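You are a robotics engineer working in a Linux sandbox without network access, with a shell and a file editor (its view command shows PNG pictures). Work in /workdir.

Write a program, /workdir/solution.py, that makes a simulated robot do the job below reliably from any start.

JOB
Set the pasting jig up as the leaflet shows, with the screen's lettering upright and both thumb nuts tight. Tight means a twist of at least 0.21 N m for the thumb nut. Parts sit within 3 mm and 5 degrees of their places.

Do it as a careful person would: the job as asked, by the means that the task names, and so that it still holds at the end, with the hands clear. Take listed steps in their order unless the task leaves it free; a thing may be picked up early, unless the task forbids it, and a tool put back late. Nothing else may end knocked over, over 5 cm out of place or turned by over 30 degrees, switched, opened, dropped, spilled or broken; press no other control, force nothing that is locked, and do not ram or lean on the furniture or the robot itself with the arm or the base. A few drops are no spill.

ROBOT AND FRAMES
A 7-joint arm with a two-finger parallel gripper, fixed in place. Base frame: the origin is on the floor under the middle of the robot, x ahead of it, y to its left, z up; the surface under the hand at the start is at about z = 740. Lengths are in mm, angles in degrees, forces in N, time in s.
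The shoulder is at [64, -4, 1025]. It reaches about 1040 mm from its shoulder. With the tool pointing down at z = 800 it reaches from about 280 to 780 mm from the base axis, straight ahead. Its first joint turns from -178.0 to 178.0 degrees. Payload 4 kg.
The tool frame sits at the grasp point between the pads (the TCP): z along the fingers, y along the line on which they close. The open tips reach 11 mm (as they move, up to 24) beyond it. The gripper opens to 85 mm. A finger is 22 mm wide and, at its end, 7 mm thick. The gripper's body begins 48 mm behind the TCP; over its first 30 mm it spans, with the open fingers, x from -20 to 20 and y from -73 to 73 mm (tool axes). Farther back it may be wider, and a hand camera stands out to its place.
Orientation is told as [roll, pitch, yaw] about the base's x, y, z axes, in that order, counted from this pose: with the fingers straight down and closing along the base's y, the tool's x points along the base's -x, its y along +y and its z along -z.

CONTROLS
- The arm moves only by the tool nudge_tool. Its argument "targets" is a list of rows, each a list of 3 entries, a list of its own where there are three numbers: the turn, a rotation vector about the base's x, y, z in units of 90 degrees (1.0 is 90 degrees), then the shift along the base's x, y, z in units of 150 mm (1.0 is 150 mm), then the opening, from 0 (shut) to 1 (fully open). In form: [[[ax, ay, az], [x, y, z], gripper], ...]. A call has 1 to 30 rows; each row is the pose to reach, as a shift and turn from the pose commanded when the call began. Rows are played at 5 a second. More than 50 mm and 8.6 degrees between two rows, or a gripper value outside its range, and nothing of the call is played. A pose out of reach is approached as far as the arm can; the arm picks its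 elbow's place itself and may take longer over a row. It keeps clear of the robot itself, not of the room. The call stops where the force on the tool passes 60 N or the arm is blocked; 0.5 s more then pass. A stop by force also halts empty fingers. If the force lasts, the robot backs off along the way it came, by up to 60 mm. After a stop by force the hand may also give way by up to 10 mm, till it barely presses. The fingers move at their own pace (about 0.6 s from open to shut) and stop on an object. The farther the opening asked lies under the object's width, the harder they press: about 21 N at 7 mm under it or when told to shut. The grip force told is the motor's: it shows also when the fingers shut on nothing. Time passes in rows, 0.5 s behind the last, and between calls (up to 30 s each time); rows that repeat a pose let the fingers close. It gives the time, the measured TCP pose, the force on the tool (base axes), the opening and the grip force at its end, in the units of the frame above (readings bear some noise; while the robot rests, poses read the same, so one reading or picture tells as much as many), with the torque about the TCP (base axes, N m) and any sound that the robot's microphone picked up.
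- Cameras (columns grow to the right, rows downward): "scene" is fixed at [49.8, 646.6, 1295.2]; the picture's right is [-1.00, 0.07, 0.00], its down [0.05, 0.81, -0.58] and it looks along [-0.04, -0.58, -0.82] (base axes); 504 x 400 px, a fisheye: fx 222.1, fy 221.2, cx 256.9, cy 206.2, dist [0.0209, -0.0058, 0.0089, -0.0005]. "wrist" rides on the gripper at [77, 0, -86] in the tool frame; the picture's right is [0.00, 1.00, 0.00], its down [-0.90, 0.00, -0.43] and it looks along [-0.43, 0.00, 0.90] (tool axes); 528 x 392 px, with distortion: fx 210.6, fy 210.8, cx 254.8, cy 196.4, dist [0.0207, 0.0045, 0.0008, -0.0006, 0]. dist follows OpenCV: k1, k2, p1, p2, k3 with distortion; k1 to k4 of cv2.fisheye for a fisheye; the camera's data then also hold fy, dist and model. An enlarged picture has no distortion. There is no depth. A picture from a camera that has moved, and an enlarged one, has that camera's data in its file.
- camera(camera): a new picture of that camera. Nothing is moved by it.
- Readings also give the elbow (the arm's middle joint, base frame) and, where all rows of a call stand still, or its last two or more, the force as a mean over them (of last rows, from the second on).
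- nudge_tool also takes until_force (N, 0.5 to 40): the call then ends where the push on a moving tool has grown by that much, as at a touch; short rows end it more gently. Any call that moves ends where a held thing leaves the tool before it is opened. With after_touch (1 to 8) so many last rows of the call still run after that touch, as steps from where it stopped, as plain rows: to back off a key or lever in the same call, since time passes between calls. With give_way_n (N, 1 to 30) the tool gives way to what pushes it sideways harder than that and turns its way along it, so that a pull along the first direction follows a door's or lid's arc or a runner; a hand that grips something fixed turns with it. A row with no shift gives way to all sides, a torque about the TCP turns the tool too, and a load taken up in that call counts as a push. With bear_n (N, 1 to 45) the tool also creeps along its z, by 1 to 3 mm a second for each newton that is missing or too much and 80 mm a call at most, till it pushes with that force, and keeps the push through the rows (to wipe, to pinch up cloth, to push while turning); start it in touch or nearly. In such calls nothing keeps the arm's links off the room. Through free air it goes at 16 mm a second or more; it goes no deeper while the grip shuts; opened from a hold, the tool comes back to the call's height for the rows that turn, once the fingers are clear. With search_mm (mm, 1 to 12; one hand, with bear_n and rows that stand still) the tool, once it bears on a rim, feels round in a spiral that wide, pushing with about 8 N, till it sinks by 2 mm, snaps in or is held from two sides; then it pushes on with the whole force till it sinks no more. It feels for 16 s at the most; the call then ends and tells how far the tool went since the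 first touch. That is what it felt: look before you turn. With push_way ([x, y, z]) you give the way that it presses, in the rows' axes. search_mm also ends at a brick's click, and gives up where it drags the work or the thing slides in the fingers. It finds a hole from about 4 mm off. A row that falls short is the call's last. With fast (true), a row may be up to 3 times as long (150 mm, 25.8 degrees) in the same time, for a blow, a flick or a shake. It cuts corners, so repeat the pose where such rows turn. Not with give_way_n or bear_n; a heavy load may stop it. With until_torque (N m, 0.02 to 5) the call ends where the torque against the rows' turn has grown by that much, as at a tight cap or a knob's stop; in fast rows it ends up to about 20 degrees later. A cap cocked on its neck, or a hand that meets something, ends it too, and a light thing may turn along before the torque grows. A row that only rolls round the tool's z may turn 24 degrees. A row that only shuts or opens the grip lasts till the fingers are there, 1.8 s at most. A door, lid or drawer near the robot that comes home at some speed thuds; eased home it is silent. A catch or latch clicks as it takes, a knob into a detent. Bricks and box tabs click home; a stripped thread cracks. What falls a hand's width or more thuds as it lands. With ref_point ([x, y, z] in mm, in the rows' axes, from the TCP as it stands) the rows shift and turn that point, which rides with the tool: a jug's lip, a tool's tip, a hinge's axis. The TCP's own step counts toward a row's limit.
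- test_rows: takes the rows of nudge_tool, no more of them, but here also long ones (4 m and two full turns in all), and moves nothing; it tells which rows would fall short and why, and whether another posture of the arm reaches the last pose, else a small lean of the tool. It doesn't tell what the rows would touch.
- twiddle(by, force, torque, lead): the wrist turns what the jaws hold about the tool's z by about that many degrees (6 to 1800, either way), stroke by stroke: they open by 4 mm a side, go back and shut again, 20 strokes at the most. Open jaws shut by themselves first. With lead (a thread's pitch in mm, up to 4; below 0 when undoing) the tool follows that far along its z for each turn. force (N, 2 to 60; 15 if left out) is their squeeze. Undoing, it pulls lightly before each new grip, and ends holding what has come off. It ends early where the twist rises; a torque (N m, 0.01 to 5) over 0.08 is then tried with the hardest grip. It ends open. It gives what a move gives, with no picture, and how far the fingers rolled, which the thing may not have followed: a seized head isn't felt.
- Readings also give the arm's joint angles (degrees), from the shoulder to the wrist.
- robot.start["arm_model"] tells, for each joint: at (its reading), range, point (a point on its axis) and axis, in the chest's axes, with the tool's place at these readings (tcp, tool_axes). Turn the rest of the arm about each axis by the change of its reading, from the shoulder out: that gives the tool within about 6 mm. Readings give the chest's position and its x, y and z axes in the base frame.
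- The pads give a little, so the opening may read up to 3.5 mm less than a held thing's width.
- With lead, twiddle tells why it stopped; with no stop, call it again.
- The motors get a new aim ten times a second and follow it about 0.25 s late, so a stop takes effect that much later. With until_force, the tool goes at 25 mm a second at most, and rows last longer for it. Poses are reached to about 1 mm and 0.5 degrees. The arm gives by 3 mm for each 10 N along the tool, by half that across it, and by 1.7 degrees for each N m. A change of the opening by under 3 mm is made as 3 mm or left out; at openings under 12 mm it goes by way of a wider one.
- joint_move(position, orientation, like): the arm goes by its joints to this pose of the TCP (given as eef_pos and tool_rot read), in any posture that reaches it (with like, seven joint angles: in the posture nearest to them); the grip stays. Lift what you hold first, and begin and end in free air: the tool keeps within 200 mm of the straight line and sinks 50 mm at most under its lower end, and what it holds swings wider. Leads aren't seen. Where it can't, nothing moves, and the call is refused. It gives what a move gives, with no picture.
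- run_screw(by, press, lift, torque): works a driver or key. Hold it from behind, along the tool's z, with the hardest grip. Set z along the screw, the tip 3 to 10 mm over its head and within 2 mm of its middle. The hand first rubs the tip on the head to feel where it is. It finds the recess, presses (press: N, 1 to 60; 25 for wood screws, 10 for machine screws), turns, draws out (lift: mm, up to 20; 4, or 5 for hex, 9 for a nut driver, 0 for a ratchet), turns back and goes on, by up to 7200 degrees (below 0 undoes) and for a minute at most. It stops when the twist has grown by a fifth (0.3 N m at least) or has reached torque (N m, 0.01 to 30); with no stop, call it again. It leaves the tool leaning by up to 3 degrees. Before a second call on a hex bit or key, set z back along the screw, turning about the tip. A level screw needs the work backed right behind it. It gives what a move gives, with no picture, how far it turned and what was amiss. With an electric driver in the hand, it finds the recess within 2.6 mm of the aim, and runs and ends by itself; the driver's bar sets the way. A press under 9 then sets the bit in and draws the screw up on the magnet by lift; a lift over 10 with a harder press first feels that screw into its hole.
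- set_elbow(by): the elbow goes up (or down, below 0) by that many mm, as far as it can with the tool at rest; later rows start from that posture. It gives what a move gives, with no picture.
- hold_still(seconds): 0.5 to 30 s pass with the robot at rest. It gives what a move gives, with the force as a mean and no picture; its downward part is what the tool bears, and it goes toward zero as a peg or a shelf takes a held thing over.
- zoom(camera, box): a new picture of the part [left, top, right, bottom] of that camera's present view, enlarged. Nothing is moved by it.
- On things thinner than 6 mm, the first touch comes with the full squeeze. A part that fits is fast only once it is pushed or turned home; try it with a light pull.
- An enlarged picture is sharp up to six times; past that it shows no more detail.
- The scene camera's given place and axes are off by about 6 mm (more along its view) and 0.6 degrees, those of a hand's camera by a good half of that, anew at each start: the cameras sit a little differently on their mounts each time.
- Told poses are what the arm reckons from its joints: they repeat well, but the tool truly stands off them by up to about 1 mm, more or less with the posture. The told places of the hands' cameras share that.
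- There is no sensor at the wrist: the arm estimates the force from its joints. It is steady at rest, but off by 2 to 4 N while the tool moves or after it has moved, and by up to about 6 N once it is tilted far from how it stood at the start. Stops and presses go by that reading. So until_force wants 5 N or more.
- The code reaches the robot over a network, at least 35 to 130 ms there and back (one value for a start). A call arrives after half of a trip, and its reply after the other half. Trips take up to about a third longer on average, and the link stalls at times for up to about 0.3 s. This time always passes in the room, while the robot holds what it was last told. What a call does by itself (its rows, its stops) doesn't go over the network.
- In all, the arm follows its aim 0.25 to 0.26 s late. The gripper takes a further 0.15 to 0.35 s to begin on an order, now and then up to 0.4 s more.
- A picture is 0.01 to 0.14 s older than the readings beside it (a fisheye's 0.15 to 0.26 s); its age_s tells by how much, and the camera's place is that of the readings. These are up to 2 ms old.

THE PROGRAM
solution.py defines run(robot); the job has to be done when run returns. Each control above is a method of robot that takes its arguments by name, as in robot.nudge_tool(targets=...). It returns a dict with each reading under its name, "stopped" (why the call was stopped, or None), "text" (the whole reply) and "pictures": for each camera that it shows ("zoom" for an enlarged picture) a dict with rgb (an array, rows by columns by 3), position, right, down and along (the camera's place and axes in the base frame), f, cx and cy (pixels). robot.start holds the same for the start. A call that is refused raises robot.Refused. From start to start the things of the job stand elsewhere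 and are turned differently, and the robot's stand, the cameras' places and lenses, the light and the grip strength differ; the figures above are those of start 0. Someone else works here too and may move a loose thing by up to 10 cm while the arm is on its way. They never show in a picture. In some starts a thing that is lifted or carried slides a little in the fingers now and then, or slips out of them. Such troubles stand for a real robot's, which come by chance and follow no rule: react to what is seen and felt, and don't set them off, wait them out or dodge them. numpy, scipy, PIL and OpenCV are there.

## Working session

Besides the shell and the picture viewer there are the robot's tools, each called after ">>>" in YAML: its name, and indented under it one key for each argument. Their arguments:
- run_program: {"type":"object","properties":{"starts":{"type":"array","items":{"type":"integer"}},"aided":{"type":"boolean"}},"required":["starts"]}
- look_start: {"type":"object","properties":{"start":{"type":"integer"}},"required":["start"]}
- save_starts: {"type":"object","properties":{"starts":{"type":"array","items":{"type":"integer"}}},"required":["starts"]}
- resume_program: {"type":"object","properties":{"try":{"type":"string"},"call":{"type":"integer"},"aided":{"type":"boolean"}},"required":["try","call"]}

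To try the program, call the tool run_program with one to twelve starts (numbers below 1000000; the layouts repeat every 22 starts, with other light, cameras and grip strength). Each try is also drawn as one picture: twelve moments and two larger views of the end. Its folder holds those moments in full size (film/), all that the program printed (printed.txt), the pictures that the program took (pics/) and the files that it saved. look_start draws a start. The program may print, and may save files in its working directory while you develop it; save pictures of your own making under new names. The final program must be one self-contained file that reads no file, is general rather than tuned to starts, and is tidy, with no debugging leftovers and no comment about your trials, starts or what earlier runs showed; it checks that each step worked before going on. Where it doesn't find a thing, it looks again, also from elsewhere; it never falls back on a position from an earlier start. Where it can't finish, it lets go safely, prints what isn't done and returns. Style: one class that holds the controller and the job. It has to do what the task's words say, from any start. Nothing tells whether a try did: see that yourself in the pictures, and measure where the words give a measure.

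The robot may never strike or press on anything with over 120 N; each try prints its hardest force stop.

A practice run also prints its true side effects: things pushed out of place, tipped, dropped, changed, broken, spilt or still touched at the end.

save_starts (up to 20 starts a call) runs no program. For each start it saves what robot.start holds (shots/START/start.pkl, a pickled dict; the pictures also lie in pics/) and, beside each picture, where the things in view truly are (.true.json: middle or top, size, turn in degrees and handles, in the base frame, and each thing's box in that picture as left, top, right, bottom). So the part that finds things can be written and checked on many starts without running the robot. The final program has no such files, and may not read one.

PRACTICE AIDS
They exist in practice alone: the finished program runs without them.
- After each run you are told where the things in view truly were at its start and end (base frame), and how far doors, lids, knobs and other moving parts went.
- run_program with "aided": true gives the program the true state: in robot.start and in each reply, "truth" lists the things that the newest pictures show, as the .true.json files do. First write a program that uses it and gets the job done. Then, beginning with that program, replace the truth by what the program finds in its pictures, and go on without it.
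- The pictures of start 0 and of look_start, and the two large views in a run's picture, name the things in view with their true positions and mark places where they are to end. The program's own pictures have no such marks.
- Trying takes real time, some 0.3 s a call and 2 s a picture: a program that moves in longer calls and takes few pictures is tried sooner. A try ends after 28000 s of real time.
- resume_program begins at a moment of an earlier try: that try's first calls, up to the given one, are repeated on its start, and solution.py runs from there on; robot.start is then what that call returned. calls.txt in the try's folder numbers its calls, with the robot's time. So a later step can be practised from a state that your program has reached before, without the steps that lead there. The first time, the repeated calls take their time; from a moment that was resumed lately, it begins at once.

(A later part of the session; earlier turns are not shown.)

```bash
cd /workdir && cat src/a_geom.py src/b_shapes.py
```

```text
"""Sets the pasting jig up as its leaflet shows.

Order of work: chalkboard, stop pegs, screen, toe clamps, thumb nuts, squeegee.
Every part is found by fitting a solid model of it to pictures of the wrist camera.
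Lengths are in mm, angles in degrees, poses are 4 x 4 matrices in the base frame.
"""
import functools
import heapq
import itertools
from types import SimpleNamespace as Record

import cv2
import numpy as np
from scipy.optimize import least_squares
from scipy.spatial import ConvexHull
from scipy.spatial.transform import Rotation

BENCH = 740.0
UP = np.array([0.0, 0.0, 1.0])


# ---------------------------------------------------------------------------- geometry

def unit(v):
    v = np.asarray(v, float)
    return v / np.maximum(np.linalg.norm(v, axis=-1, keepdims=True), 1e-9)


def wrap(angle):
    return (angle + 180.0) % 360.0 - 180.0


def heading(v):
    return np.degrees(np.arctan2(v[1], v[0]))


def pose(position=(0, 0, 0), turn=(0, 0, 0)):
    """A pose from a position and a rotation vector."""
    out = np.eye(4)
    out[:3, :3] = cv2.Rodrigues(np.radians(np.asarray(turn, float)))[0]
    out[:3, 3] = position
    return out


def flat(x=0.0, y=0.0, z=0.0, yaw=0.0):
    return pose((x, y, z), (0, 0, yaw))


def frame(x, y, z, position):
    out = np.eye(4)
    out[:3] = np.column_stack([x, y, z, position])
    return out


def inverse(a):
    out = np.eye(4)
    out[:3, :3] = a[:3, :3].T
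    out[:3, 3] = -a[:3, :3].T @ a[:3, 3]
    return out


def apply(a, points):
    return np.asarray(points, float) @ a[:3, :3].T + a[:3, 3]


def shifted(a, by):
    return pose(by) @ a


def squared(a):
    """The pose with its axes made square again, which rounding undoes."""
    return pose(a[:3, 3], turn_between(np.eye(4), a))


def levelled(a):
    """The pose set flat on the bench."""
    return flat(a[0, 3], a[1, 3], BENCH, heading(a[:3, 0]))


def turn_between(a, b):
    """The rotation vector that turns pose a into pose b."""
    return Rotation.from_matrix(b[:3, :3] @ a[:3, :3].T).as_rotvec(degrees=True)


def angle_between(u, v):
    return float(np.degrees(np.arccos(np.clip(unit(u) @ unit(v), -1, 1))))


# ---------------------------------------------------------------------------- the arm's build

SHOULDER = np.array([60.0, 0.0, 1025.0])
UPPER_ARM, FOREARM, HAND_LENGTH = 420.8, 314.4, 309.5
FINGERS_DOWN = np.diag([-1.0, 1.0, -1.0, 1.0])
FULL_OPENING = 85.0
REACH = 720.0
CAMERA = np.array([77.0, 0.0, -86.0])
SIGHT = unit([-0.09, 0.0, 1.0])


def wrist_of(tool):
    return tool[:3, 3] - HAND_LENGTH * tool[:3, 2]


def lean_of(direction):
    """The rotation vector that swings fingers pointing down to this direction."""
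    return unit(np.cross(-UP, direction)) * angle_between(-UP, direction)


def tool_pose(position, lean, yaw):
    return pose(position, lean) @ flat(yaw=yaw) @ FINGERS_DOWN


def posture(tool):
    """Lean, yaw and roll of a tool pose; roll 0 is the middle of the last joint's range."""
    lean = lean_of(tool[:3, 2])
    outward = heading(wrist_of(tool) - SHOULDER) + 180.0
    roll = wrap(heading(-(pose(turn=-lean) @ tool)[:3, 0]) - outward)
    return lean, outward + roll, roll


def fingertip(opening):
    """How far the tips reach beyond the TCP at this opening."""
    return np.sqrt(57.15 ** 2 - (opening / 2 - 5.3) ** 2) - 33.0


def elbow_of(wrist):
    """Where the raised elbow stands for this place of the wrist."""
    span = np.linalg.norm(wrist - SHOULDER)
    way = unit(wrist - SHOULDER)
    along = (span ** 2 + UPPER_ARM ** 2 - FOREARM ** 2) / (2 * span)
    rise = np.sqrt(max(UPPER_ARM ** 2 - along ** 2, 0.0))
    return SHOULDER + along * way + rise * unit(UP - way[2] * way)


def reachable(tool, reach=REACH, roll=150.0):
    wrist = wrist_of(tool)
    return (300.0 < np.linalg.norm(wrist - SHOULDER) < reach
            and np.linalg.norm((wrist - SHOULDER)[:2]) > 170.0
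            and angle_between(wrist - elbow_of(wrist), tool[:3, 2]) < 108.0
            and abs(posture(tool)[2]) < roll)


def viewpoints(point, distance, roll=0.0):
    """Tool poses from which the wrist camera sees the point above the fingers, steepest first."""
    outward = unit((point - SHOULDER) * [1, 1, 0])
    for lean in (0, 8, -8, 16, -16, 24, 32, 40, 48, 56, 64):
        tool = tool_pose((0, 0, 0), np.cross(-UP, outward) * lean, heading(outward) + 180 + roll)
        tool[:3, 3] = point - tool[:3, :3] @ (CAMERA + SIGHT * distance)
        if reachable(tool, REACH - 20.0):
            yield tool


# ---------------------------------------------------------------------------- solid models

def box(x, y, z):
    return np.array(list(itertools.product(x, y, z)), float)


def rounded(x, y, z, radius):
    ways = unit([way for way in itertools.product((-1, 0, 1), repeat=3) if any(way)])
    core = box(*((low + radius, high - radius) for low, high in (x, y, z)))
    return np.vstack([corner + radius * ways[(ways * (corner - core.mean(axis=0)) >= 0).all(axis=1)] for corner in core])


def ring(radius, z, x=0.0, y=0.0, sides=32):
    turn = np.linspace(0, 2 * np.pi, sides, endpoint=False)
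    return np.column_stack([x + radius * np.cos(turn), y + radius * np.sin(turn), np.full(sides, z)])


def outline(x, y, z):
    return np.array([[-x, y[0], z], [x, y[0], z], [x, y[1], z], [-x, y[1], z]], float)


def both_sides(corners, colour):
    return [(corners, colour), (corners * [-1, 1, 1], colour)]


def tray(outer, wall, height, floor, colour, floor_colour):
    (x, y), top = np.divide(outer, 2), (0, height)
    return [*both_sides(box((x - wall, x), (-y, y), top), colour),
            (box((-x, x), (y - wall, y), top), colour), (box((-x, x), (-y, wall - y), top), colour),
            (box((wall - x, x - wall), (wall - y, y - wall), (0, floor)), floor_colour)]


def bulk(solids):
    """Convex solids, each given by its corners, as planes for tests of distance and sight."""
    planes = [np.unique(ConvexHull(corners).equations.round(5), axis=0) for corners in solids]
    corners = np.vstack(solids)
    centre = (corners.min(axis=0) + corners.max(axis=0)) / 2
    return Record(planes=np.vstack(planes), firsts=np.cumsum([0] + [len(p) for p in planes[:-1]]), solids=solids,
                  corners=corners, centre=centre, radius=np.linalg.norm(corners - centre, axis=1).max())


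def distance_to(shape, points):
    """Distance of points from a shape, negative inside and a little short round its corners."""
    over = points @ shape.planes[:, :3].T + shape.planes[:, 3]
    return np.maximum.reduceat(over, shape.firsts, axis=1).min(axis=1)


def spaced(a, b, step):
    count = max(1, round(np.linalg.norm(b - a) / step))
    return a + (b - a) * (np.arange(count)[:, None] + 0.5) / count


def model(solids, openings=(), step=3.0):
    """A shape with samples of its edges (place, way, two normals) and of its coloured skin.

    Solids are pairs of corners and colour; openings are the outlines of holes.
    """
    shape = bulk([corners for corners, _ in solids])
    edges, skin = [], {}
    scatter = np.random.default_rng(0)
    for corners, colour in solids:
        hull = ConvexHull(corners)
        for i, facet in enumerate(hull.simplices):
            normal, (a, b, c) = hull.equations[i, :3], corners[facet]
            area = np.linalg.norm(np.cross(b - a, c - a)) / 2
            points = scatter.dirichlet([1, 1, 1], int(area / step ** 2 + scatter.random())) @ [a, b, c]
            skin.setdefault(colour, []).extend(points[distance_to(shape, points + 0.2 * normal) > 0])
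            for j in hull.neighbors[i]:
                other = hull.equations[j, :3]
                if j > i and normal @ other < 0.999 and colour != "paste":
                    a, b = corners[np.intersect1d(facet, hull.simplices[j])]
                    edges.extend([*p, *unit(b - a), *normal, *other] for p in spaced(a, b, step))
    edges = np.array(edges)
    point, way, first, second = np.split(edges, 4, axis=1)
    across = unit(second - first), unit(second + first)
    filled = sum(distance_to(shape, point + 0.1 * side * axis) < 0 for axis in across for side in (-1, 1))
    holes = [[*p, *unit(b - a), *UP, *-UP] for loop in openings
             for a, b in zip(loop, np.roll(loop, 1, axis=0)) for p in spaced(a, b, step)]
    shape.edges = np.vstack([edges[filled % 2 == 1], *holes])
    shape.skin = {colour: scatter.permutation(points) for colour, points in skin.items()}
    return shape


@functools.lru_cache(maxsize=None)
def fingers(opening):
    """The fingers and palm in tool axes, as far as they hide things from the wrist camera."""
    tip, half = fingertip(opening), opening / 2
    pad = np.vstack([box((-11.5, 11.5), (half, half + 7.5), [tip]), box((-12, 12), (half, half + 15), [tip - 40])])
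    link = np.vstack([box((-15, 15), (half + 6, half + 24), [tip - 36]),
                      box((-21, 21), (0.6 * half, half + 36), (-58, -80))])
    return bulk([pad, link, pad * [1, -1, 1], link * [1, -1, 1], box((-30, 30), (-45, 45), (-70, -140))])


def resting(kind, down):
    """The pose of a thing that lies over the origin with this direction of its own pointing down."""
    lean = lean_of(unit(down)) if down[2] < 1 else (180, 0, 0)
    place = pose(turn=np.negative(lean)) @ pose(-SHAPES[kind].centre)
    return shifted(place, -UP * apply(place, SHAPES[kind].corners)[:, 2].min())


STUD, HOLE, SLOT_Y, NEST_Y, PLATE = (101.65, 12.0), (45.1, -54.3), -73.15, 12.0, 20.0
SQUEEGEE = [(np.vstack([box((-35, 35), (-0.9, 0.9), [0]), box((-35, 35), (-2.5, 2.5), (4.5, 45))]), "orange"),
            (rounded((-34.9, 34.9), (-4.35, 4.35), (42.8, 56), 2.1), "orange")]
HOLDER, HOLDER_FLOOR = (box((-45, 45), (-22, 22), (0, 19)), "pale"), 5.0

SHAPES = {
    "jig": model(
        [(box((-130, 130), (-85, 85), (0, PLATE)), "brown"),
         *both_sides(np.vstack([box((80.7, 88.9), (-28, 52), (PLATE, 25.5)),
                                box((83.2, 88.9), (-28, 52), [28])]), "pale"),
         *both_sides(np.vstack([box((35, 75.2), (70.2, 78.4), (PLATE, 25.5)),
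                                box((35, 75.2), (72.7, 78.4), [28])]), "pale"),
         *both_sides(np.vstack([ring(2.8, PLATE, *STUD, 12), ring(3.0, 73, *STUD, 12),
                                ring(2.0, 74, *STUD, 12)]), "steel")],
        [ring(8.3, PLATE, *HOLE, 24), ring(8.3, PLATE, -HOLE[0], HOLE[1], 24),
         outline(35.8, (SLOT_Y - 3.3, SLOT_Y + 3.3), PLATE)], step=5.0),
    "chalkboard": model(tray((160, 115), 10, 20, 4, "white", "black"), step=5.0),
    "screen": model([*tray((138.6, 93.6), 7, 28, 2, "grey", "teal"),
                     (box((-52, 52), (27, 33), (1, 2.5)), "paste")], step=5.0),
    "peg": model([(np.vstack([ring(6.6, 0), ring(8, 1.5), ring(8, 48.5), ring(6.6, 50)]), "tan")],
                 [ring(6.6, 0), ring(6.6, 50)], step=2.0),
    "clamp": model([(box((-11.9, 12), (-11, 11), (0, 42)), "red"), (box((-11.9, 41), (-11, 11), (32.4, 42)), "red")],
                   [ring(3.9, 42, sides=16), ring(3.9, 0, sides=16)], step=2.0),
    "nut": model([(np.vstack([ring(14.58, 4.9, sides=10), ring(14.58, 16, sides=10)]), "soot"),
                  (np.vstack([ring(8, 0), ring(8, 6)]), "soot")],
                 [ring(3.3, 16, sides=16), ring(3.3, 0, sides=16)], step=1.5),
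    "squeegee": model(SQUEEGEE, step=1.7),
    "holder": model([HOLDER], step=4.0),
    "squeegee in its holder": model([HOLDER, *((c + UP * HOLDER_FLOOR, colour) for c, colour in SQUEEGEE)]),
    "leaflet": model([(np.vstack([box((-210, 210), (-95, 98), [0]), box((-210, 210), [52], [265])]), "white")],
                     step=14.0),
}

# For each kind: the colour that gives it away and the height at which that shows, the turn after
# which it looks the same when upright, and the other sides on which it can come to lie.
LOOKS = {
    "jig": ("brown", 20, 360, []),
    "chalkboard": ("black", 4, 180, []),
    "screen": ("teal", 2, 360, []),
    "peg": ("tan", 20, 1, [(1, 0, 0)]),
    "clamp": ("red", 25, 360, [(0, 1, 0), (0, -1, 0), (-1, 0, 0), (32, 0, -28.7), (0, 0, 1)]),
    "nut": ("soot", 10, 36, [(0, 1, 0), (0, 0, 1)]),
    "squeegee": ("orange", 10, 180, [(0, 44, -1.9)]),
    "squeegee in its holder": ("orange", 40, 180, []),
}
```

```bash
cd /workdir && cat src/c_vision.py; cat dev/trace.py dev/exp_drop.py; ls runs | tail -30
```

```text
# ---------------------------------------------------------------------------- pictures

# Redness, yellowness and brightness against the bench top: middle and spread.
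COLOURS = {
    "brown": ((0.05, -0.02, -0.52), (0.10, 0.12, 0.28)),
    "pale": ((-0.06, 0.02, -0.05), (0.10, 0.10, 0.35)),
    "white": ((-0.15, -0.20, 0.00), (0.11, 0.11, 0.65)),
    "grey": ((-0.27, -0.22, -0.20), (0.22, 0.13, 0.60)),
    "black": ((-0.17, -0.21, -1.10), (0.15, 0.15, 0.45)),
    "soot": ((-0.10, -0.13, -0.90), (0.16, 0.16, 0.55)),
    "teal": ((-0.68, -0.19, -0.32), (0.25, 0.15, 0.45)),
    "paste": ((0.42, -0.14, -0.70), (0.35, 0.18, 0.50)),
    "red": ((0.75, -0.08, -0.80), (0.36, 0.20, 0.65)),
    "tan": ((0.08, 0.21, -0.40), (0.14, 0.13, 0.55)),
    "orange": ((0.27, 0.62, -0.42), (0.17, 0.33, 0.50)),
}
MOUNT_SPREAD = (4.0, 4.0, 6.0, 0.4, 0.4, 0.4)


def tones(rgb):
    """Colours as redness, yellowness and brightness, all logarithmic."""
    red, green, blue = np.moveaxis(np.log(rgb + np.float32(0.04)), -1, 0)
    return np.stack([red - green, green - blue, (red + green + blue) / 3], axis=-1)


def wood_colour(rgb):
    """The colour of the light wood that makes up many of these pixels of the bench."""
    pixels = rgb.reshape(-1, 3).astype(np.float32)
    tone = tones(pixels / 150)
    wood = (np.abs(tone[:, :2] - 0.32) < 0.23).all(axis=1)
    if wood.sum() < 100:
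        return np.median(pixels, axis=0) + 1
    return np.median(pixels[wood & (tone[:, 2] >= np.median(tone[wood, 2]))], axis=0)


def make_view(picture, mount, wood, hand):
    """A picture made ready for fitting; mount corrects the camera's told pose."""
    rgb = cv2.GaussianBlur((picture["rgb"] / wood).astype(np.float32), (0, 0), 0.8)
    contrast = rgb @ np.float32([[0.33, 1.2, 0.0], [0.33, -1.2, 1.5], [0.33, 0.0, -1.5]])
    grain = np.percentile(np.linalg.norm(np.diff(contrast, axis=0), axis=2), 35)
    eye = squared(frame(picture["right"], picture["down"], picture["along"], picture["position"])) @ mount
    return Record(rgb=picture["rgb"], contrast=contrast, tones=tones(cv2.GaussianBlur(rgb, (0, 0), 0.8)) - tones(np.ones(3)),
                  eye=eye, hand=hand, f=picture["f"], centre=np.array([picture["cx"], picture["cy"]]),
                  size=np.array(rgb.shape[1::-1]), faint=float(np.hypot(0.012, 1.5 * grain)), likeness={}, gaps=None)


def corrected(view, mount):
    return Record(**{**vars(view), "eye": view.eye @ mount})


def likeness(view, colour):
    if colour not in view.likeness:
        middle, spread = COLOURS[colour]
        misfit = (((view.tones - middle) / spread) ** 2).sum(axis=2)
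        view.likeness[colour] = (1 / (1 + (misfit / 1.6) ** 3)).astype(np.float32)
    return view.likeness[colour]


def edge_gaps(view):
    """For eight directions, the distance of each pixel from the nearest edge that faces that way."""
    if view.gaps is None:
        dx, dy = (cv2.Sobel(view.contrast, cv2.CV_32F, *order) * 125 for order in ((1, 0), (0, 1)))
        edges = cv2.Canny(dx.astype(np.int16), dy.astype(np.int16), 1000 * view.faint, 1600 * view.faint, L2gradient=True)
        facing = np.angle(((dx + 1j * dy) ** 2).sum(axis=2))
        view.gaps = np.stack([
            cv2.distanceTransform(np.uint8((edges == 0) | (np.cos(facing - way) < 0.75)), cv2.DIST_L2, 3)
            for way in np.arange(8) * np.pi / 4])
    return view.gaps


def project(view, points, eye=None):
    eye = view.eye if eye is None else eye
    local = (points - eye[:3, 3]) @ eye[:3, :3]
    return local[..., :2] / np.maximum(local[..., 2:], 1.0) * view.f + view.centre


def pixel_size(view, point):
    return float((point - view.eye[:3, 3]) @ view.eye[:3, 2]) / view.f


def pick(image, pixels, *layer):
    """The nearest pixels' values."""
    columns, rows = np.moveaxis(np.clip(pixels + 0.5, 0, np.array(image.shape[:-3:-1]) - 1).astype(int), -1, 0)
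    return image[(*layer, rows, columns)]


def hidden(points, eye, shape, place, slack):
    """Which points the shape hides from the eye; slack shrinks the shape."""
    near = apply(inverse(place), points) @ shape.planes[:, :3].T + shape.planes[:, 3] + slack
    far = apply(inverse(place), eye) @ shape.planes[:, :3].T + shape.planes[:, 3] + slack
    fall = near - far
    crossing = near / np.where(np.abs(fall) < 1e-9, 1e-9, fall)
    enter = np.maximum.reduceat(np.where(fall > -1e-9, crossing, 0.0), shape.firsts, axis=1)
    leave = np.minimum.reduceat(np.where(fall > -1e-9, 1.0, crossing), shape.firsts, axis=1)
    return (np.maximum(enter, 0.0) < leave).any(axis=1)


def in_sight(view, points, others):
    """Which points lie in the picture, hidden neither by the hand nor by the other things."""
    pixels, eye = project(view, points), view.eye[:3, 3]
    seen = ((pixels > 3) & (pixels < view.size - 4)).all(axis=1)
    for shape, place, slack in [(*view.hand, 0.0), *((SHAPES[t.kind], t.pose, 0.3) for t in others)]:
        if seen.any():
            seen[seen] = ~hidden(points[seen], eye, shape, place, slack)
    return seen


def shown_edges(view, shape, place, others):
    """The outlines and sharp creases in view, and their share of those that face the camera."""
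    eye = view.eye[:3, 3]
    point, _, first, second = np.split(shape.edges, 4, axis=1)
    ray = apply(inverse(place), eye) - point
    rim = (ray * first).sum(axis=1) * (ray * second).sum(axis=1) < 0
    edges = shape.edges[rim | ((first * second).sum(axis=1) < 0.5)]
    edges = edges[~hidden(apply(place, edges[:, :3]), eye, shape, place, 0.03)]
    seen = in_sight(view, apply(place, edges[:, :3]), others)
    return edges[seen], seen.sum() / max(len(seen), 1)


def shown_skin(view, shape, place, others, most=40):
    """Points of the skin in view, by colour."""
    skin = {}
    for colour, points in shape.skin.items():
        points = points[:4 * most]
        points = points[~hidden(apply(place, points), view.eye[:3, 3], shape, place, 0.03)]
        points = points[in_sight(view, apply(place, points), others)]
        if len(points) > 3 and colour in COLOURS:
            skin[colour] = points[:most]
    return skin


def lay_edges(view, edges, place):
    """Where edges fall in the picture, and the direction across them there."""
    pixels = project(view, apply(place, edges[:, :3]))
    along = unit(project(view, apply(place, edges[:, :3] + 0.1 * edges[:, 3:6])) - pixels)
    return pixels, along[:, ::-1] * [-1, 1]


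def match_edges(view, edges, place, window):
    """For each edge point the nearest clear edge in the picture: pixel, direction across, weight."""
    pixels, across = lay_edges(view, edges, place)
    offsets = np.arange(-window - 1.0, window + 1.01, 0.5)
    line = pixels[:, None] + across[:, None] * offsets[:, None]
    profile = sum(cv2.remap(view.contrast, np.float32(line + aside * across[:, None, ::-1] * [1, -1]), None,
                            cv2.INTER_LINEAR, borderMode=cv2.BORDER_REPLICATE) for aside in (-1.5, 0, 1.5)) / 3
    slope = np.linalg.norm(profile[:, 2:] - profile[:, :-2], axis=2)
    before, peak, after, offsets = slope[:, :-2], slope[:, 1:-1], slope[:, 2:], offsets[2:-2]
    clarity = np.where((peak >= before) & (peak >= after) & (peak > 0.6 * view.faint), peak / (peak + 2 * view.faint), 0)
    best = np.arange(len(edges)), np.argmax(clarity * np.exp(-(offsets / window) ** 2), axis=1)
    nudge = 0.25 * (before - after)[best] / np.minimum((before - 2 * peak + after)[best], -1e-6)
    return pixels + across * (offsets[best[1]] + np.clip(nudge, -0.5, 0.5))[:, None], across, clarity[best]


def refine(views, kind, place, spread, others=(), window=5.0, axes=np.eye(4), mount_spread=(0,) * 6):
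    """Fits a shape's edges to pictures, starting from a nearby pose.

    spread holds how far the pose may be off, in shifts and turns along the axes; mount_spread the
    same for the camera on the hand. Returns the pose and the camera's correction.
    """
    shape = SHAPES[kind]
    pivot = frame(*axes[:3, :3].T, apply(place, shape.centre))
    spread = np.array([*spread, *mount_spread], float)
    steps = np.diag(spread)[spread > 0]

    def poses(x):
        change = x @ steps
        return pivot @ pose(change[:3], change[3:6]) @ inverse(pivot) @ place, pose(change[6:9], change[9:])

    def misses(x):
        where, mount = poses(x)
        return np.concatenate([((project(view, apply(where, edges[:, :3]), view.eye @ mount) - pixels) * across)
                               .sum(axis=1) for view, edges, pixels, across, _ in matches])

    x = np.zeros(len(steps))
    for reach in np.geomspace(max(window, 2.5), 2.0, 3 + int(window > 6) + int(window > 12)):
        where, mount = poses(x)
        matches = []
        for view in views:
            moved = corrected(view, mount)
            edges, _ = shown_edges(moved, shape, where, others)
            if len(edges):
                matches.append((view, edges, *match_edges(moved, edges, where, reach)))
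        if not matches:
            break
        clarity = np.concatenate([match[-1] for match in matches])
        for _ in range(3):
            miss = misses(x)
            slopes = np.column_stack([(misses(x + 1e-3 * e) - miss) / 1e-3 for e in np.eye(len(x))])
            weight = clarity / (1 + (3 * miss / reach) ** 2) * 400 * len(matches) / len(miss) / reach
            x -= np.linalg.solve(slopes.T * weight @ slopes + np.eye(len(x)), slopes.T * weight @ miss + x)
    return tuple(map(squared, poses(x)))


def judge(view, kind, place, others=()):
    """How well a picture bears out a thing at a pose: by edges and by colour, and how much of it shows."""
    shape = SHAPES[kind]
    edges, share = shown_edges(view, shape, place, others)
    skin = shown_skin(view, shape, place, others)
    if len(edges) < 10 or not skin:
        return Record(kind=kind, pose=place, edges=0.0, colour=0.0, merit=0.0, share=0.0)
    slack = max(1.3, 0.4 / pixel_size(view, apply(place, shape.centre)))
    pixels, across, clarity = match_edges(view, edges, place, slack + 1)
    near = np.linalg.norm(pixels - lay_edges(view, edges, place)[0], axis=1) < slack
    rarity = np.square(np.square(np.square(across @ across.T))).sum(axis=1) ** -0.6
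    support = float(np.average(near * np.minimum(clarity / 0.45, 1), weights=rarity))
    colour = float(np.mean([pick(likeness(view, c), project(view, apply(place, p))).mean() for c, p in skin.items()]))
    return Record(kind=kind, pose=place, edges=support, colour=colour, merit=np.sqrt(support * colour), share=share)


def sweep(view, kind, places, shifts, slack, others):
    """Tries each pose at each shift; returns the best shifted poses, with their scores, best first."""
    shape, gaps, results = SHAPES[kind], edge_gaps(view), []
    for place in places:
        edges, _ = shown_edges(view, shape, place, others)
        skin = shown_skin(view, shape, place, others, most=20)
        if len(edges) < 10 or not skin:
            continue
        edges = edges[::1 + len(edges) // 90]
        across = lay_edges(view, edges, place)[1]
        way = np.round(np.arctan2(across[:, 1], across[:, 0]) * 8 / np.pi).astype(int) % 8
        gap = pick(gaps, project(view, apply(place, edges[:, :3]) + shifts[:, None]), way)
        colour = np.mean([pick(likeness(view, c), project(view, apply(place, p) + shifts[:, None])).mean(axis=1)
                          for c, p in skin.items()], axis=0)
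        score = np.exp(-(gap / slack) ** 2).mean(axis=1) * (colour + 0.15)
        results.append((score.max(), shifted(place, shifts[score.argmax()])))
    return sorted(results, key=lambda result: -result[0])


def grid(span, step, axes=np.eye(3)[:2]):
    line = np.arange(-int(span / step), int(span / step) + 1) * step
    return np.stack(np.meshgrid(line, line), axis=-1).reshape(-1, 2) @ axes


def pick_round(view, centre, span):
    """The pixels that show the bench within the span of the centre."""
    points = centre + grid(span, 4.0)
    return view.rgb[tuple(project(view, points[in_sight(view, points, ())]).astype(int).T[::-1])]


def blobs(views, kind, centres, span, others):
    """Points near any of the centres, at its height, where all pictures show the kind's colour gathered."""
    found = []
    for centre in centres:
        points = centre + grid(span, SHAPES[kind].radius / 8)
        like = np.array([pick(likeness(view, LOOKS[kind][0]), project(view, points)) for view in views])
        for view, row in zip(views, like):
            row[row < 0.1] = 0
            row[row > 0] *= in_sight(view, points[row > 0], others)
        like = (like.mean(axis=0) ** min(len(views), 2)).reshape(round(np.sqrt(len(points))), -1)
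        peak = cv2.GaussianBlur(like, (0, 0), 3) - cv2.GaussianBlur(like, (0, 0), 8)
        tops = np.flatnonzero((peak == cv2.dilate(peak, np.ones((11, 11)))) & (peak > 0.06))
        found += zip(peak.ravel()[tops], points[tops])
    distinct = []
    for _, point in sorted(found, key=lambda blob: -blob[0]):
        if all(np.linalg.norm((point - other)[:2]) > 0.6 * SHAPES[kind].radius for other in distinct):
            distinct.append(point)
    return distinct


def rank(thing):
    return thing.edges * thing.merit * thing.share ** 0.3


def best_fit(view, kind, places, span, others, spread=None, axes=np.eye(4)):
    """The best fit to be had from these poses, shifted by up to the span along x and y of the axes."""
    step = min(SHAPES[kind].radius / 16, span / 4)
    slack = max(2.0, 1.3 * step / pixel_size(view, apply(places[0], SHAPES[kind].centre)))
    shifts = grid(span, step, axes[:3, :2].T)
    starts = [places[0]] + [place for _, place in sweep(view, kind, places, shifts, slack, others)[:4]]
    fits = [refine([view], kind, place, spread or (step, step, 1, 0, 0, 6), others, 1.5 * slack, axes)[0]
            for place in starts]
    return max((judge(view, kind, place, others) for place in fits), key=rank)


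def agreement(views, kind, place):
    """The pose of a thing on the bench, and the camera's correction, on which pictures from all round agree."""
    corners = SHAPES[kind].corners
    turned = [place @ flat(yaw=yaw) for yaw in (0, 3, -3)]
    shown = [project(view, apply(best_fit(view, kind, turned, 36, (), (6, 6, 6, 0, 0, 3)).pose, corners)) for view in views]

    def poses(x):
        return place @ flat(*x[:2] * 8, 0, x[2] * 2), pose(x[3:6] * MOUNT_SPREAD[:3], x[6:] * MOUNT_SPREAD[3:])

    def misses(x):
        where, mount = poses(x)
        return np.concatenate([x, *((project(view, apply(where, corners), view.eye @ mount) - pixels).ravel() / 4
                                    for view, pixels in zip(views, shown))])

    place, rough = poses(least_squares(misses, np.zeros(9), loss="cauchy").x)
    place, fine = refine([corrected(view, rough) for view in views], kind, place, (8, 8, 0.3, 0, 0, 2), window=8,
                         mount_spread=MOUNT_SPREAD)
    return place, rough @ fine


def spins(kind, place):
    """The pose, and for a nut also those in between which its flats repeat."""
    return [place @ flat(yaw=yaw) for yaw in ((0, 9, -9, 18) if kind == "nut" else (0,))]
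< truncated lines 300-321 >
...slid = []
            for start in [fit.pose] + [start for _, start in starts]:
                for window in (9.0, 5.0):
                    start = refine([view], kind, start, (3, 1.2, 4, 1, 5, spin), (), window, tool)[0]
                slid.append(judge(view, kind, start))
            fit = max([fit, *slid], key=lambda thing: thing.edges + 0.5 * explained(view, kind, thing.pose)
                      + 0.03 * (thing is fit)
                      - 0.002 * np.linalg.norm(turn_between(place, thing.pose) @ tool[:3, 1]))
    return fit


def right_way_round(view, screen, others):
    """The screen's pose, turned about if the red bead above its lettering lies on the other side."""
    places, redness = [screen, screen @ flat(yaw=180)], []
    for place in places:
        points = shown_skin(view, SHAPES["screen"], place, others).get("paste")
        redness.append((COLOURS["paste"][0][0] + COLOURS["teal"][0][0]) / 2 if points is None else
                       np.median(pick(view.tones[..., 0], project(view, apply(place, points)))))
    return places[int(np.argmax(redness))]


def detect(view, kind, centre, span, others, fallen=False):
    """What may be things of a kind that rest at the centre's height and within the span of it."""
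    _, height, period, sides = LOOKS[kind]
    rests = [(resting(kind, -UP), period)] + [(resting(kind, side), 360) for side in sides if fallen]
    return [best_fit(view, kind, [flat(x, y, centre[2], yaw) @ rest for rest, turn in rests for yaw in range(0, turn, 9)],
                     0.55 * SHAPES[kind].radius, others)
            for x, y, _ in blobs([view], kind, [centre + UP * height], span, others)[:12]]


def middle(thing):
    return apply(thing.pose, SHAPES[thing.kind].centre)


def gap_to(things, points):
    """The distance of each point from the nearest of the things or the bench."""
    return np.min([points[:, 2] - BENCH,
                   *(distance_to(SHAPES[t.kind], apply(inverse(t.pose), points)) for t in things)], axis=0)


def fits_among(thing, others):
    """Whether a thing rests on something and takes up no room that another one fills."""
    shape = SHAPES[thing.kind]
    body = apply(thing.pose, np.vstack([shape.corners, *(points[:100] for points in shape.skin.values())]))
    footprint = body * [1, 1, 0] + UP * (body[:, 2].min() + 1)
    return (-4 < gap_to(others, body).min() < 7
            and all(np.mean(distance_to(SHAPES[t.kind], apply(inverse(t.pose), footprint)) < 0) < 0.1 for t in others))


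def verdict(views, kind, place, others):
    """How well several pictures bear out a thing at a pose; close and open views count most."""
    verdicts = [judge(view, kind, refine([view], kind, place, (1, 1, 1, 0, 0, 0), others, 3.0)[0], others)
                for view in views]
    weights = [1e-12 + v.share ** 2 / pixel_size(view, place[:3, 3]) ** 2 for view, v in zip(views, verdicts)]
    edges, colour = np.average([(v.edges, v.colour) for v in verdicts], axis=0, weights=weights)
    return Record(kind=kind, pose=place, edges=edges, colour=colour, merit=np.sqrt(edges * colour),
                  share=max(v.share for v in verdicts))


def convincing(found):
    """The finds that are sure enough, one for each place, the most certain first."""
    distinct = []
    for thing in sorted(found, key=lambda thing: -thing.merit * thing.edges ** 2):
        radius = SHAPES[thing.kind].radius
        if thing.edges > (0.67 if radius > 50 else 0.78) and thing.colour > 0.3 and thing.share > 0.3 and all(
                np.linalg.norm(middle(thing) - middle(t)) > 0.7 * radius for t in distinct):
            distinct.append(thing)
    return distinct


def identify(views, kind, centre, span, others, fallen=False):
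    """Things of a kind that rest flat at the centre's height and that all the pictures agree on."""
    guesses = [guess for view in views for guess in detect(view, kind, centre, span, others, fallen)
               if guess.edges > 0.55 and guess.colour > 0.2 and guess.share > 0.25]
    found = []
    for guess in sorted(guesses, key=lambda thing: -thing.merit * thing.edges * thing.share):
        if fits_among(guess, others) and all(np.linalg.norm(middle(guess) - middle(t)) > 5 for t in found):
            place = refine(views, kind, guess.pose, (4, 4, 1, 0, 0, 3), others, 4.0)[0]
            found.append(verdict(views, kind, place, others))
    return convincing(found)


def attitudes(kind):
    """Poses with the thing's middle at the origin that cover all the ways in which it can be turned."""
    period, out = LOOKS[kind][2], []
    for tilt in range(0, 91 if kind == "peg" else 181, 15):
        count = max(1, round(np.sin(np.radians(tilt)) * period / 15))
        for spin, yaw in itertools.product(np.arange(count) * period / count, range(0, 360 if tilt % 180 else period, 15)):
            out.append(flat(yaw=yaw) @ pose(turn=(tilt, 0, 0)) @ flat(yaw=spin) @ pose(-SHAPES[kind].centre))
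    return out


def identify_leaning(views, kind, centre, span, others, likely):
    """Things of a kind at any slant round the centre or near the likely poses, from pictures taken well apart."""
    radius, found = SHAPES[kind].radius, []
    slack = max(2.0, radius / 8 / pixel_size(views[0], centre))
    starts = [place @ pose(turn=tilt) for place in likely for tilt in grid(8, 8)]
    for point in blobs(views, kind, [centre + UP * z for z in range(5, 75, 8)], span, others)[:3]:
        first, *rest = sorted(views, key=lambda view: -in_sight(view, point + grid(radius, radius / 3), others).sum())
        best = sweep(first, kind, [shifted(place, point) for place in attitudes(kind)],
                     grid(0.6 * radius, radius / 10, first.eye[:3, :2].T), slack, others)[:80]
        depths = np.outer(np.linspace(-0.8, 0.8, 17) * min(radius, 40), unit(point - first.eye[:3, 3]))
        for view in rest:
            starts += [place for _, place in sweep(view, kind, [place for _, place in best], depths, slack, others)[:6]]
    for place in starts:
        for window in (2.5 * slack, 4.0):
            place = refine(views, kind, place, (5, 5, 5, 10, 10, 10), others, window)[0]
        if apply(place, SHAPES[kind].corners)[:, 2].min() > BENCH - 3:
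            found.append(verdict(views, kind, place, others))
    return convincing(found)


# ============================ development tracing (not part of the final program)
import pickle, sys, time, traceback
np.set_printoptions(precision=2, suppress=True, linewidth=200)
_LOG = []
_T0 = time.time()
def _e(A, B, axes=np.eye(4)):
    R = axes[:3, :3].T
    return np.r_[R @ (A - B)[:3, 3], R @ turn_between(B, A)]
_TEXT = []; _SAID = []
_print = print
def print(*a, **k):
    _TEXT.append('>>> ' + ' '.join(map(str, a))); _SAID.append(' '.join(map(str, a)))
def _p(s, *a):
    _TEXT.append(' '.join(map(str, ('[%3d %4.0f]' % (s.calls, s.t), *a))))
_note = JigSetter.note
_ELBOW = []
def note(s, reply):
    s.calls = getattr(s, 'calls', -1) + 1; t0 = getattr(s, 't', 0); s.t = reply.get('t', 0); s.reply = reply
    _note(s, reply)
    _ELBOW.append((s.calls, s.t - t0, *s.elbow, *elbow_of(wrist_of(s.tool)), *s.tool[:3, 3], *reply.get('joint angles', reply.get('joint_angles', []))))
    extra = [l for l in reply['text'].split('\n') if not l.startswith(('t:', 'eef_pos', 'tool_rot', 'ft_force', 'wrist_torque', 'gripper_width', 'finger_force', 'joint', 'elbow', 'chest', 'mean force', 'zoom', 'picture', 'camera', 'truth'))]
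    if s.calls and (reply.get('stopped') or (extra and 'zoom' not in reply.get('pictures', {}))):
        _p(s, '   ~', ' | '.join(extra).replace("the force on the tool changed by as much as was asked; the commanded pose now lies on the row's line, as far along as the tool got", 'TOUCH')[:260], 'F', reply['ft_force'], 'w', s.width)
    return reply
JigSetter.note = note
def _state(s):
    return dict(calls=s.calls, tool=s.tool.copy(), width=s.width, mount=s.mount.copy(), wood=s.wood,
                things=[(t.kind, t.pose.copy(), t.seat.name if t.seat else None, t is s.held) for t in s.things],
                home=s.home, spots=s.spots, last_seen=s.last_seen)
_snap = JigSetter.snap
def snap(s, point, half):
    v = _snap(s, point, half); s.calls += 1; v.call = s.calls
    f = sys._getframe(1); who = f.f_code.co_name
    if who == 'look':
        f = f.f_back
        while f.f_code.co_name.startswith('<'): f = f.f_back
        who = f.f_code.co_name
    _LOG.append(('snap', who, _state(s)))
    return v
JigSetter.snap = snap
_judge = judge
_LAST = []
def judge(view, kind, place, others=()):
    r = _judge(view, kind, place, others); _LAST.append(r); return r
def _wrap(name, before=None, after=None):
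    f = getattr(JigSetter, name)
    def g(s, *a, **k):
        b = before(s, *a, **k) if before else None
        del _LAST[:]
        try:
            r = f(s, *a, **k)
        except RuntimeError:
            _LOG.append(('fail', name, _state(s))); _p(s, '   failed', name, _q()); raise
        _LOG.append(('after', name, _state(s)))
        if after: after(s, b, r, *a, **k)
        return r
    setattr(JigSetter, name, g)
def _q(): return ' '.join('%.2f/%.2f/%.2f' % (r.edges, r.colour, r.share) for r in _LAST[:1] + sorted(_LAST[1:], key=lambda r: -r.edges)[:1])
def _new(s, b): return [(t.kind, middle(t).round().tolist(), round(angle_between(t.pose[:3, 2], UP))) for t in s.things if not any(t is o for o in b)]
_wrap('find_jig', None, lambda s, b, r: _p(s, 'found jig', _q()))
_wrap('find_leaflet', None, lambda s, b, r: _p(s, 'found leaflet', _q()))
_wrap('calibrate', None, lambda s, b, r: _p(s, 'cal', _e(s.mount, np.eye(4)), s.jig.pose[:3, 3], heading(s.jig.pose[:3, 0]).round(1), s.wood, [round(r.edges, 2) for r in _LAST]))
_wrap('search', lambda s, *a: list(s.things), lambda s, b, r, *a: _p(s, 'search', _new(s, b), 'missing', s.missing()))
_wrap('search_near', lambda s, *a: list(s.things), lambda s, b, r, p: _p(s, 'near', p.round(), _new(s, b), 'missing', s.missing()))
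_wrap('locate_jig', lambda s, *a: s.jig.pose, lambda s, b, r, *a: _p(s, '  jig', r, _e(s.jig.pose, b), _q()))
_wrap('locate_part', lambda s, t, v: t.pose, lambda s, b, r, t, v: _p(s, '  part', t.kind, r, _e(t.pose, b), _q()))
_wrap('locate_held', lambda s: s.held.pose, lambda s, b, r: _p(s, '  held', _e(s.held.pose, b, s.tool), _q()))
_wrap('choose', None, lambda s, b, r, seat: _p(s, 'PLAN', seat.name, 'direct' if r[1] else 'STAGED', 'cost %.0f w %.0f tilt %.0f roll %.0f/%.0f' % (r[0].cost, r[0].width, angle_between((r[0].thing.pose @ r[0].turned @ r[0].tool)[:3, 2], -UP), posture(r[0].thing.pose @ r[0].turned @ r[0].tool)[2], posture(r[0].goal @ r[0].tool)[2]), 'tilt2 %.0f' % angle_between(r[0].put[:3, 2], -UP)))
_wr = JigSetter.within_reach
def within_reach(s, plan):
    robot = s.robot
    class R:
        def test_rows(self, **k):
            r = robot.test_rows(**k); s.calls += 1
            if 'would fall short' in r: _p(s, '   test', len(k['targets']), 'cost %.0f' % plan.cost, r['would fall short'][:130])
            return r
    s.robot = R()
    try: return _wr(s, plan)
    finally: s.robot = robot
JigSetter.within_reach = within_reach
_wrap('grasp', None, lambda s, b, r, plan: _p(s, ' grasped', s.width, s.reply['finger_force']))
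_wrap('lower', lambda s, place, h: _e(s.held.pose, place), lambda s, b, r, place, h: _p(s, '  lower', r, 'from', b, 'to', _e(s.held.pose, place)))
_wrap('insert', None, lambda s, b, r, seat, plan: _p(s, ' inserted', seat.name, _e(s.held.pose, s.jig.pose @ seat.pose)[:3]))
_wrap('inspect', None, lambda s, b, r, t: _p(s, ' SEATED', t.seat.name, _e(t.pose, s.jig.pose @ t.seat.pose, s.jig.pose)[:3], '%.1f' % s.astray(t.seat, t.pose), '%.2f/%.2f' % max((r.edges, r.colour) for r in _LAST if r.kind == t.kind)))
_wrap('put_down', None, lambda s, b, r, *a: _p(s, ' put down'))
_wrap('draw_in', None, lambda s, b, r, *a: _p(s, ' DRAWN', _e(s.jig.pose, s.home)))
def _verdict(truth):
    names = {'small chalkboard': 'chalkboard', 'framed screen': 'screen', 'stop peg': 'peg', 'toe clamp': 'clamp', 'thumb nut': 'nut', 'orange squeegee': 'squeegee'}
    j = [t for t in truth if t['name'] == 'pasting jig'][0]; J = flat(*j['centre'][:2], BENCH, j['yaw']); worst = []
    for seat in SEATS:
        P = J @ seat.pose; c = apply(P, SHAPES[seat.kind].centre)
        ts = [t for t in truth if names.get(t['name']) == seat.kind]
        if not ts: worst.append((99, 99, seat.name)); continue
        t = min(ts, key=lambda t: np.linalg.norm(t['centre'] - c)); per = LOOKS[seat.kind][2]
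        a = 0 if per < 90 else abs((t['yaw'] - heading(P[:3, 0]) + per / 2) % per - per / 2)
        worst.append((round(float(np.linalg.norm(t['centre'] - c)), 1), round(max(float(a), min(t['tilt'], 180 - t['tilt']) if seat.kind == 'peg' else t['tilt'])), seat.name))
    return ('GOOD' if all(w[0] <= 2.5 and w[1] <= 4 for w in worst) else 'BAD'), max(worst), max(worst, key=lambda w: w[1])
_run = run
def run(robot):
    class R:
        def __getattr__(self, name):
            f = getattr(robot, name)
            if name != 'zoom': return f
            def g(**k):
                r = f(**k); _LOG.append(('truth', r.get('truth'), None)); return r
            return g
    try:
        _run(R())
    except Exception:
        print(traceback.format_exc()[-700:])
    pickle.dump(_LOG, open('log.pkl', 'wb')); pickle.dump(_ELBOW, open('elbow.pkl', 'wb'))
    open('trace.txt', 'w').write('\n'.join(_TEXT) + '\n')
    truth = [e[1] for e in _LOG if e[0] == 'truth']
    _print('; '.join(_SAID)[:600])
    try: _print('real', round(time.time() - _T0), 'cpu', round(time.process_time()), *(_verdict(truth[-1]) if truth and truth[-1] else ()))
    except Exception as e: _print('no verdict', e)

_play = JigSetter.play
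_DROPS = []
def _dropping(s, poses, *a, **k):
    if not hasattr(s, 'rng') and s.jig:
        s.rng = np.random.default_rng(int(abs(s.mount[0, 3]) * 1e4) + int(s.tool[0, 3] * 100)); s.drops = None
    f = sys._getframe(1)
    if s.held and f.f_code.co_name == 'hover' and len(poses) > 8:
        if s.drops is None:
            s.drops = list(s.rng.choice(KINDS, COUNT, replace=False))
        if s.held.kind in s.drops:
            s.drops.remove(s.held.kind); i = int(s.rng.integers(3, len(poses)))
            _play(s, poses[:i], *a, **k)
            _p(s, 'DROP', s.held.kind, middle(s.held).round()); print('DROP', s.held.kind)
            s.opening = 85.0 if s.width > 60 else s.width + 14; _play(s, [s.tool] * 2); s.opening = 0.0
            poses = [s.tool]
    return _play(s, poses, *a, **k)
JigSetter.play = _dropping
026_start207
026_start211
026_start212
026_start213
026_start215
027_start204
028_start220
028_start223
028_start226
028_start227
028_start229
028_start233
028_start234
028_start236
028_start238
028_start239
028_start240
028_start241
029_start243
029_start244
029_start246
029_start247
029_start250
029_start252
029_start253
029_start254
029_start257
029_start259
029_start261
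029_start263
```

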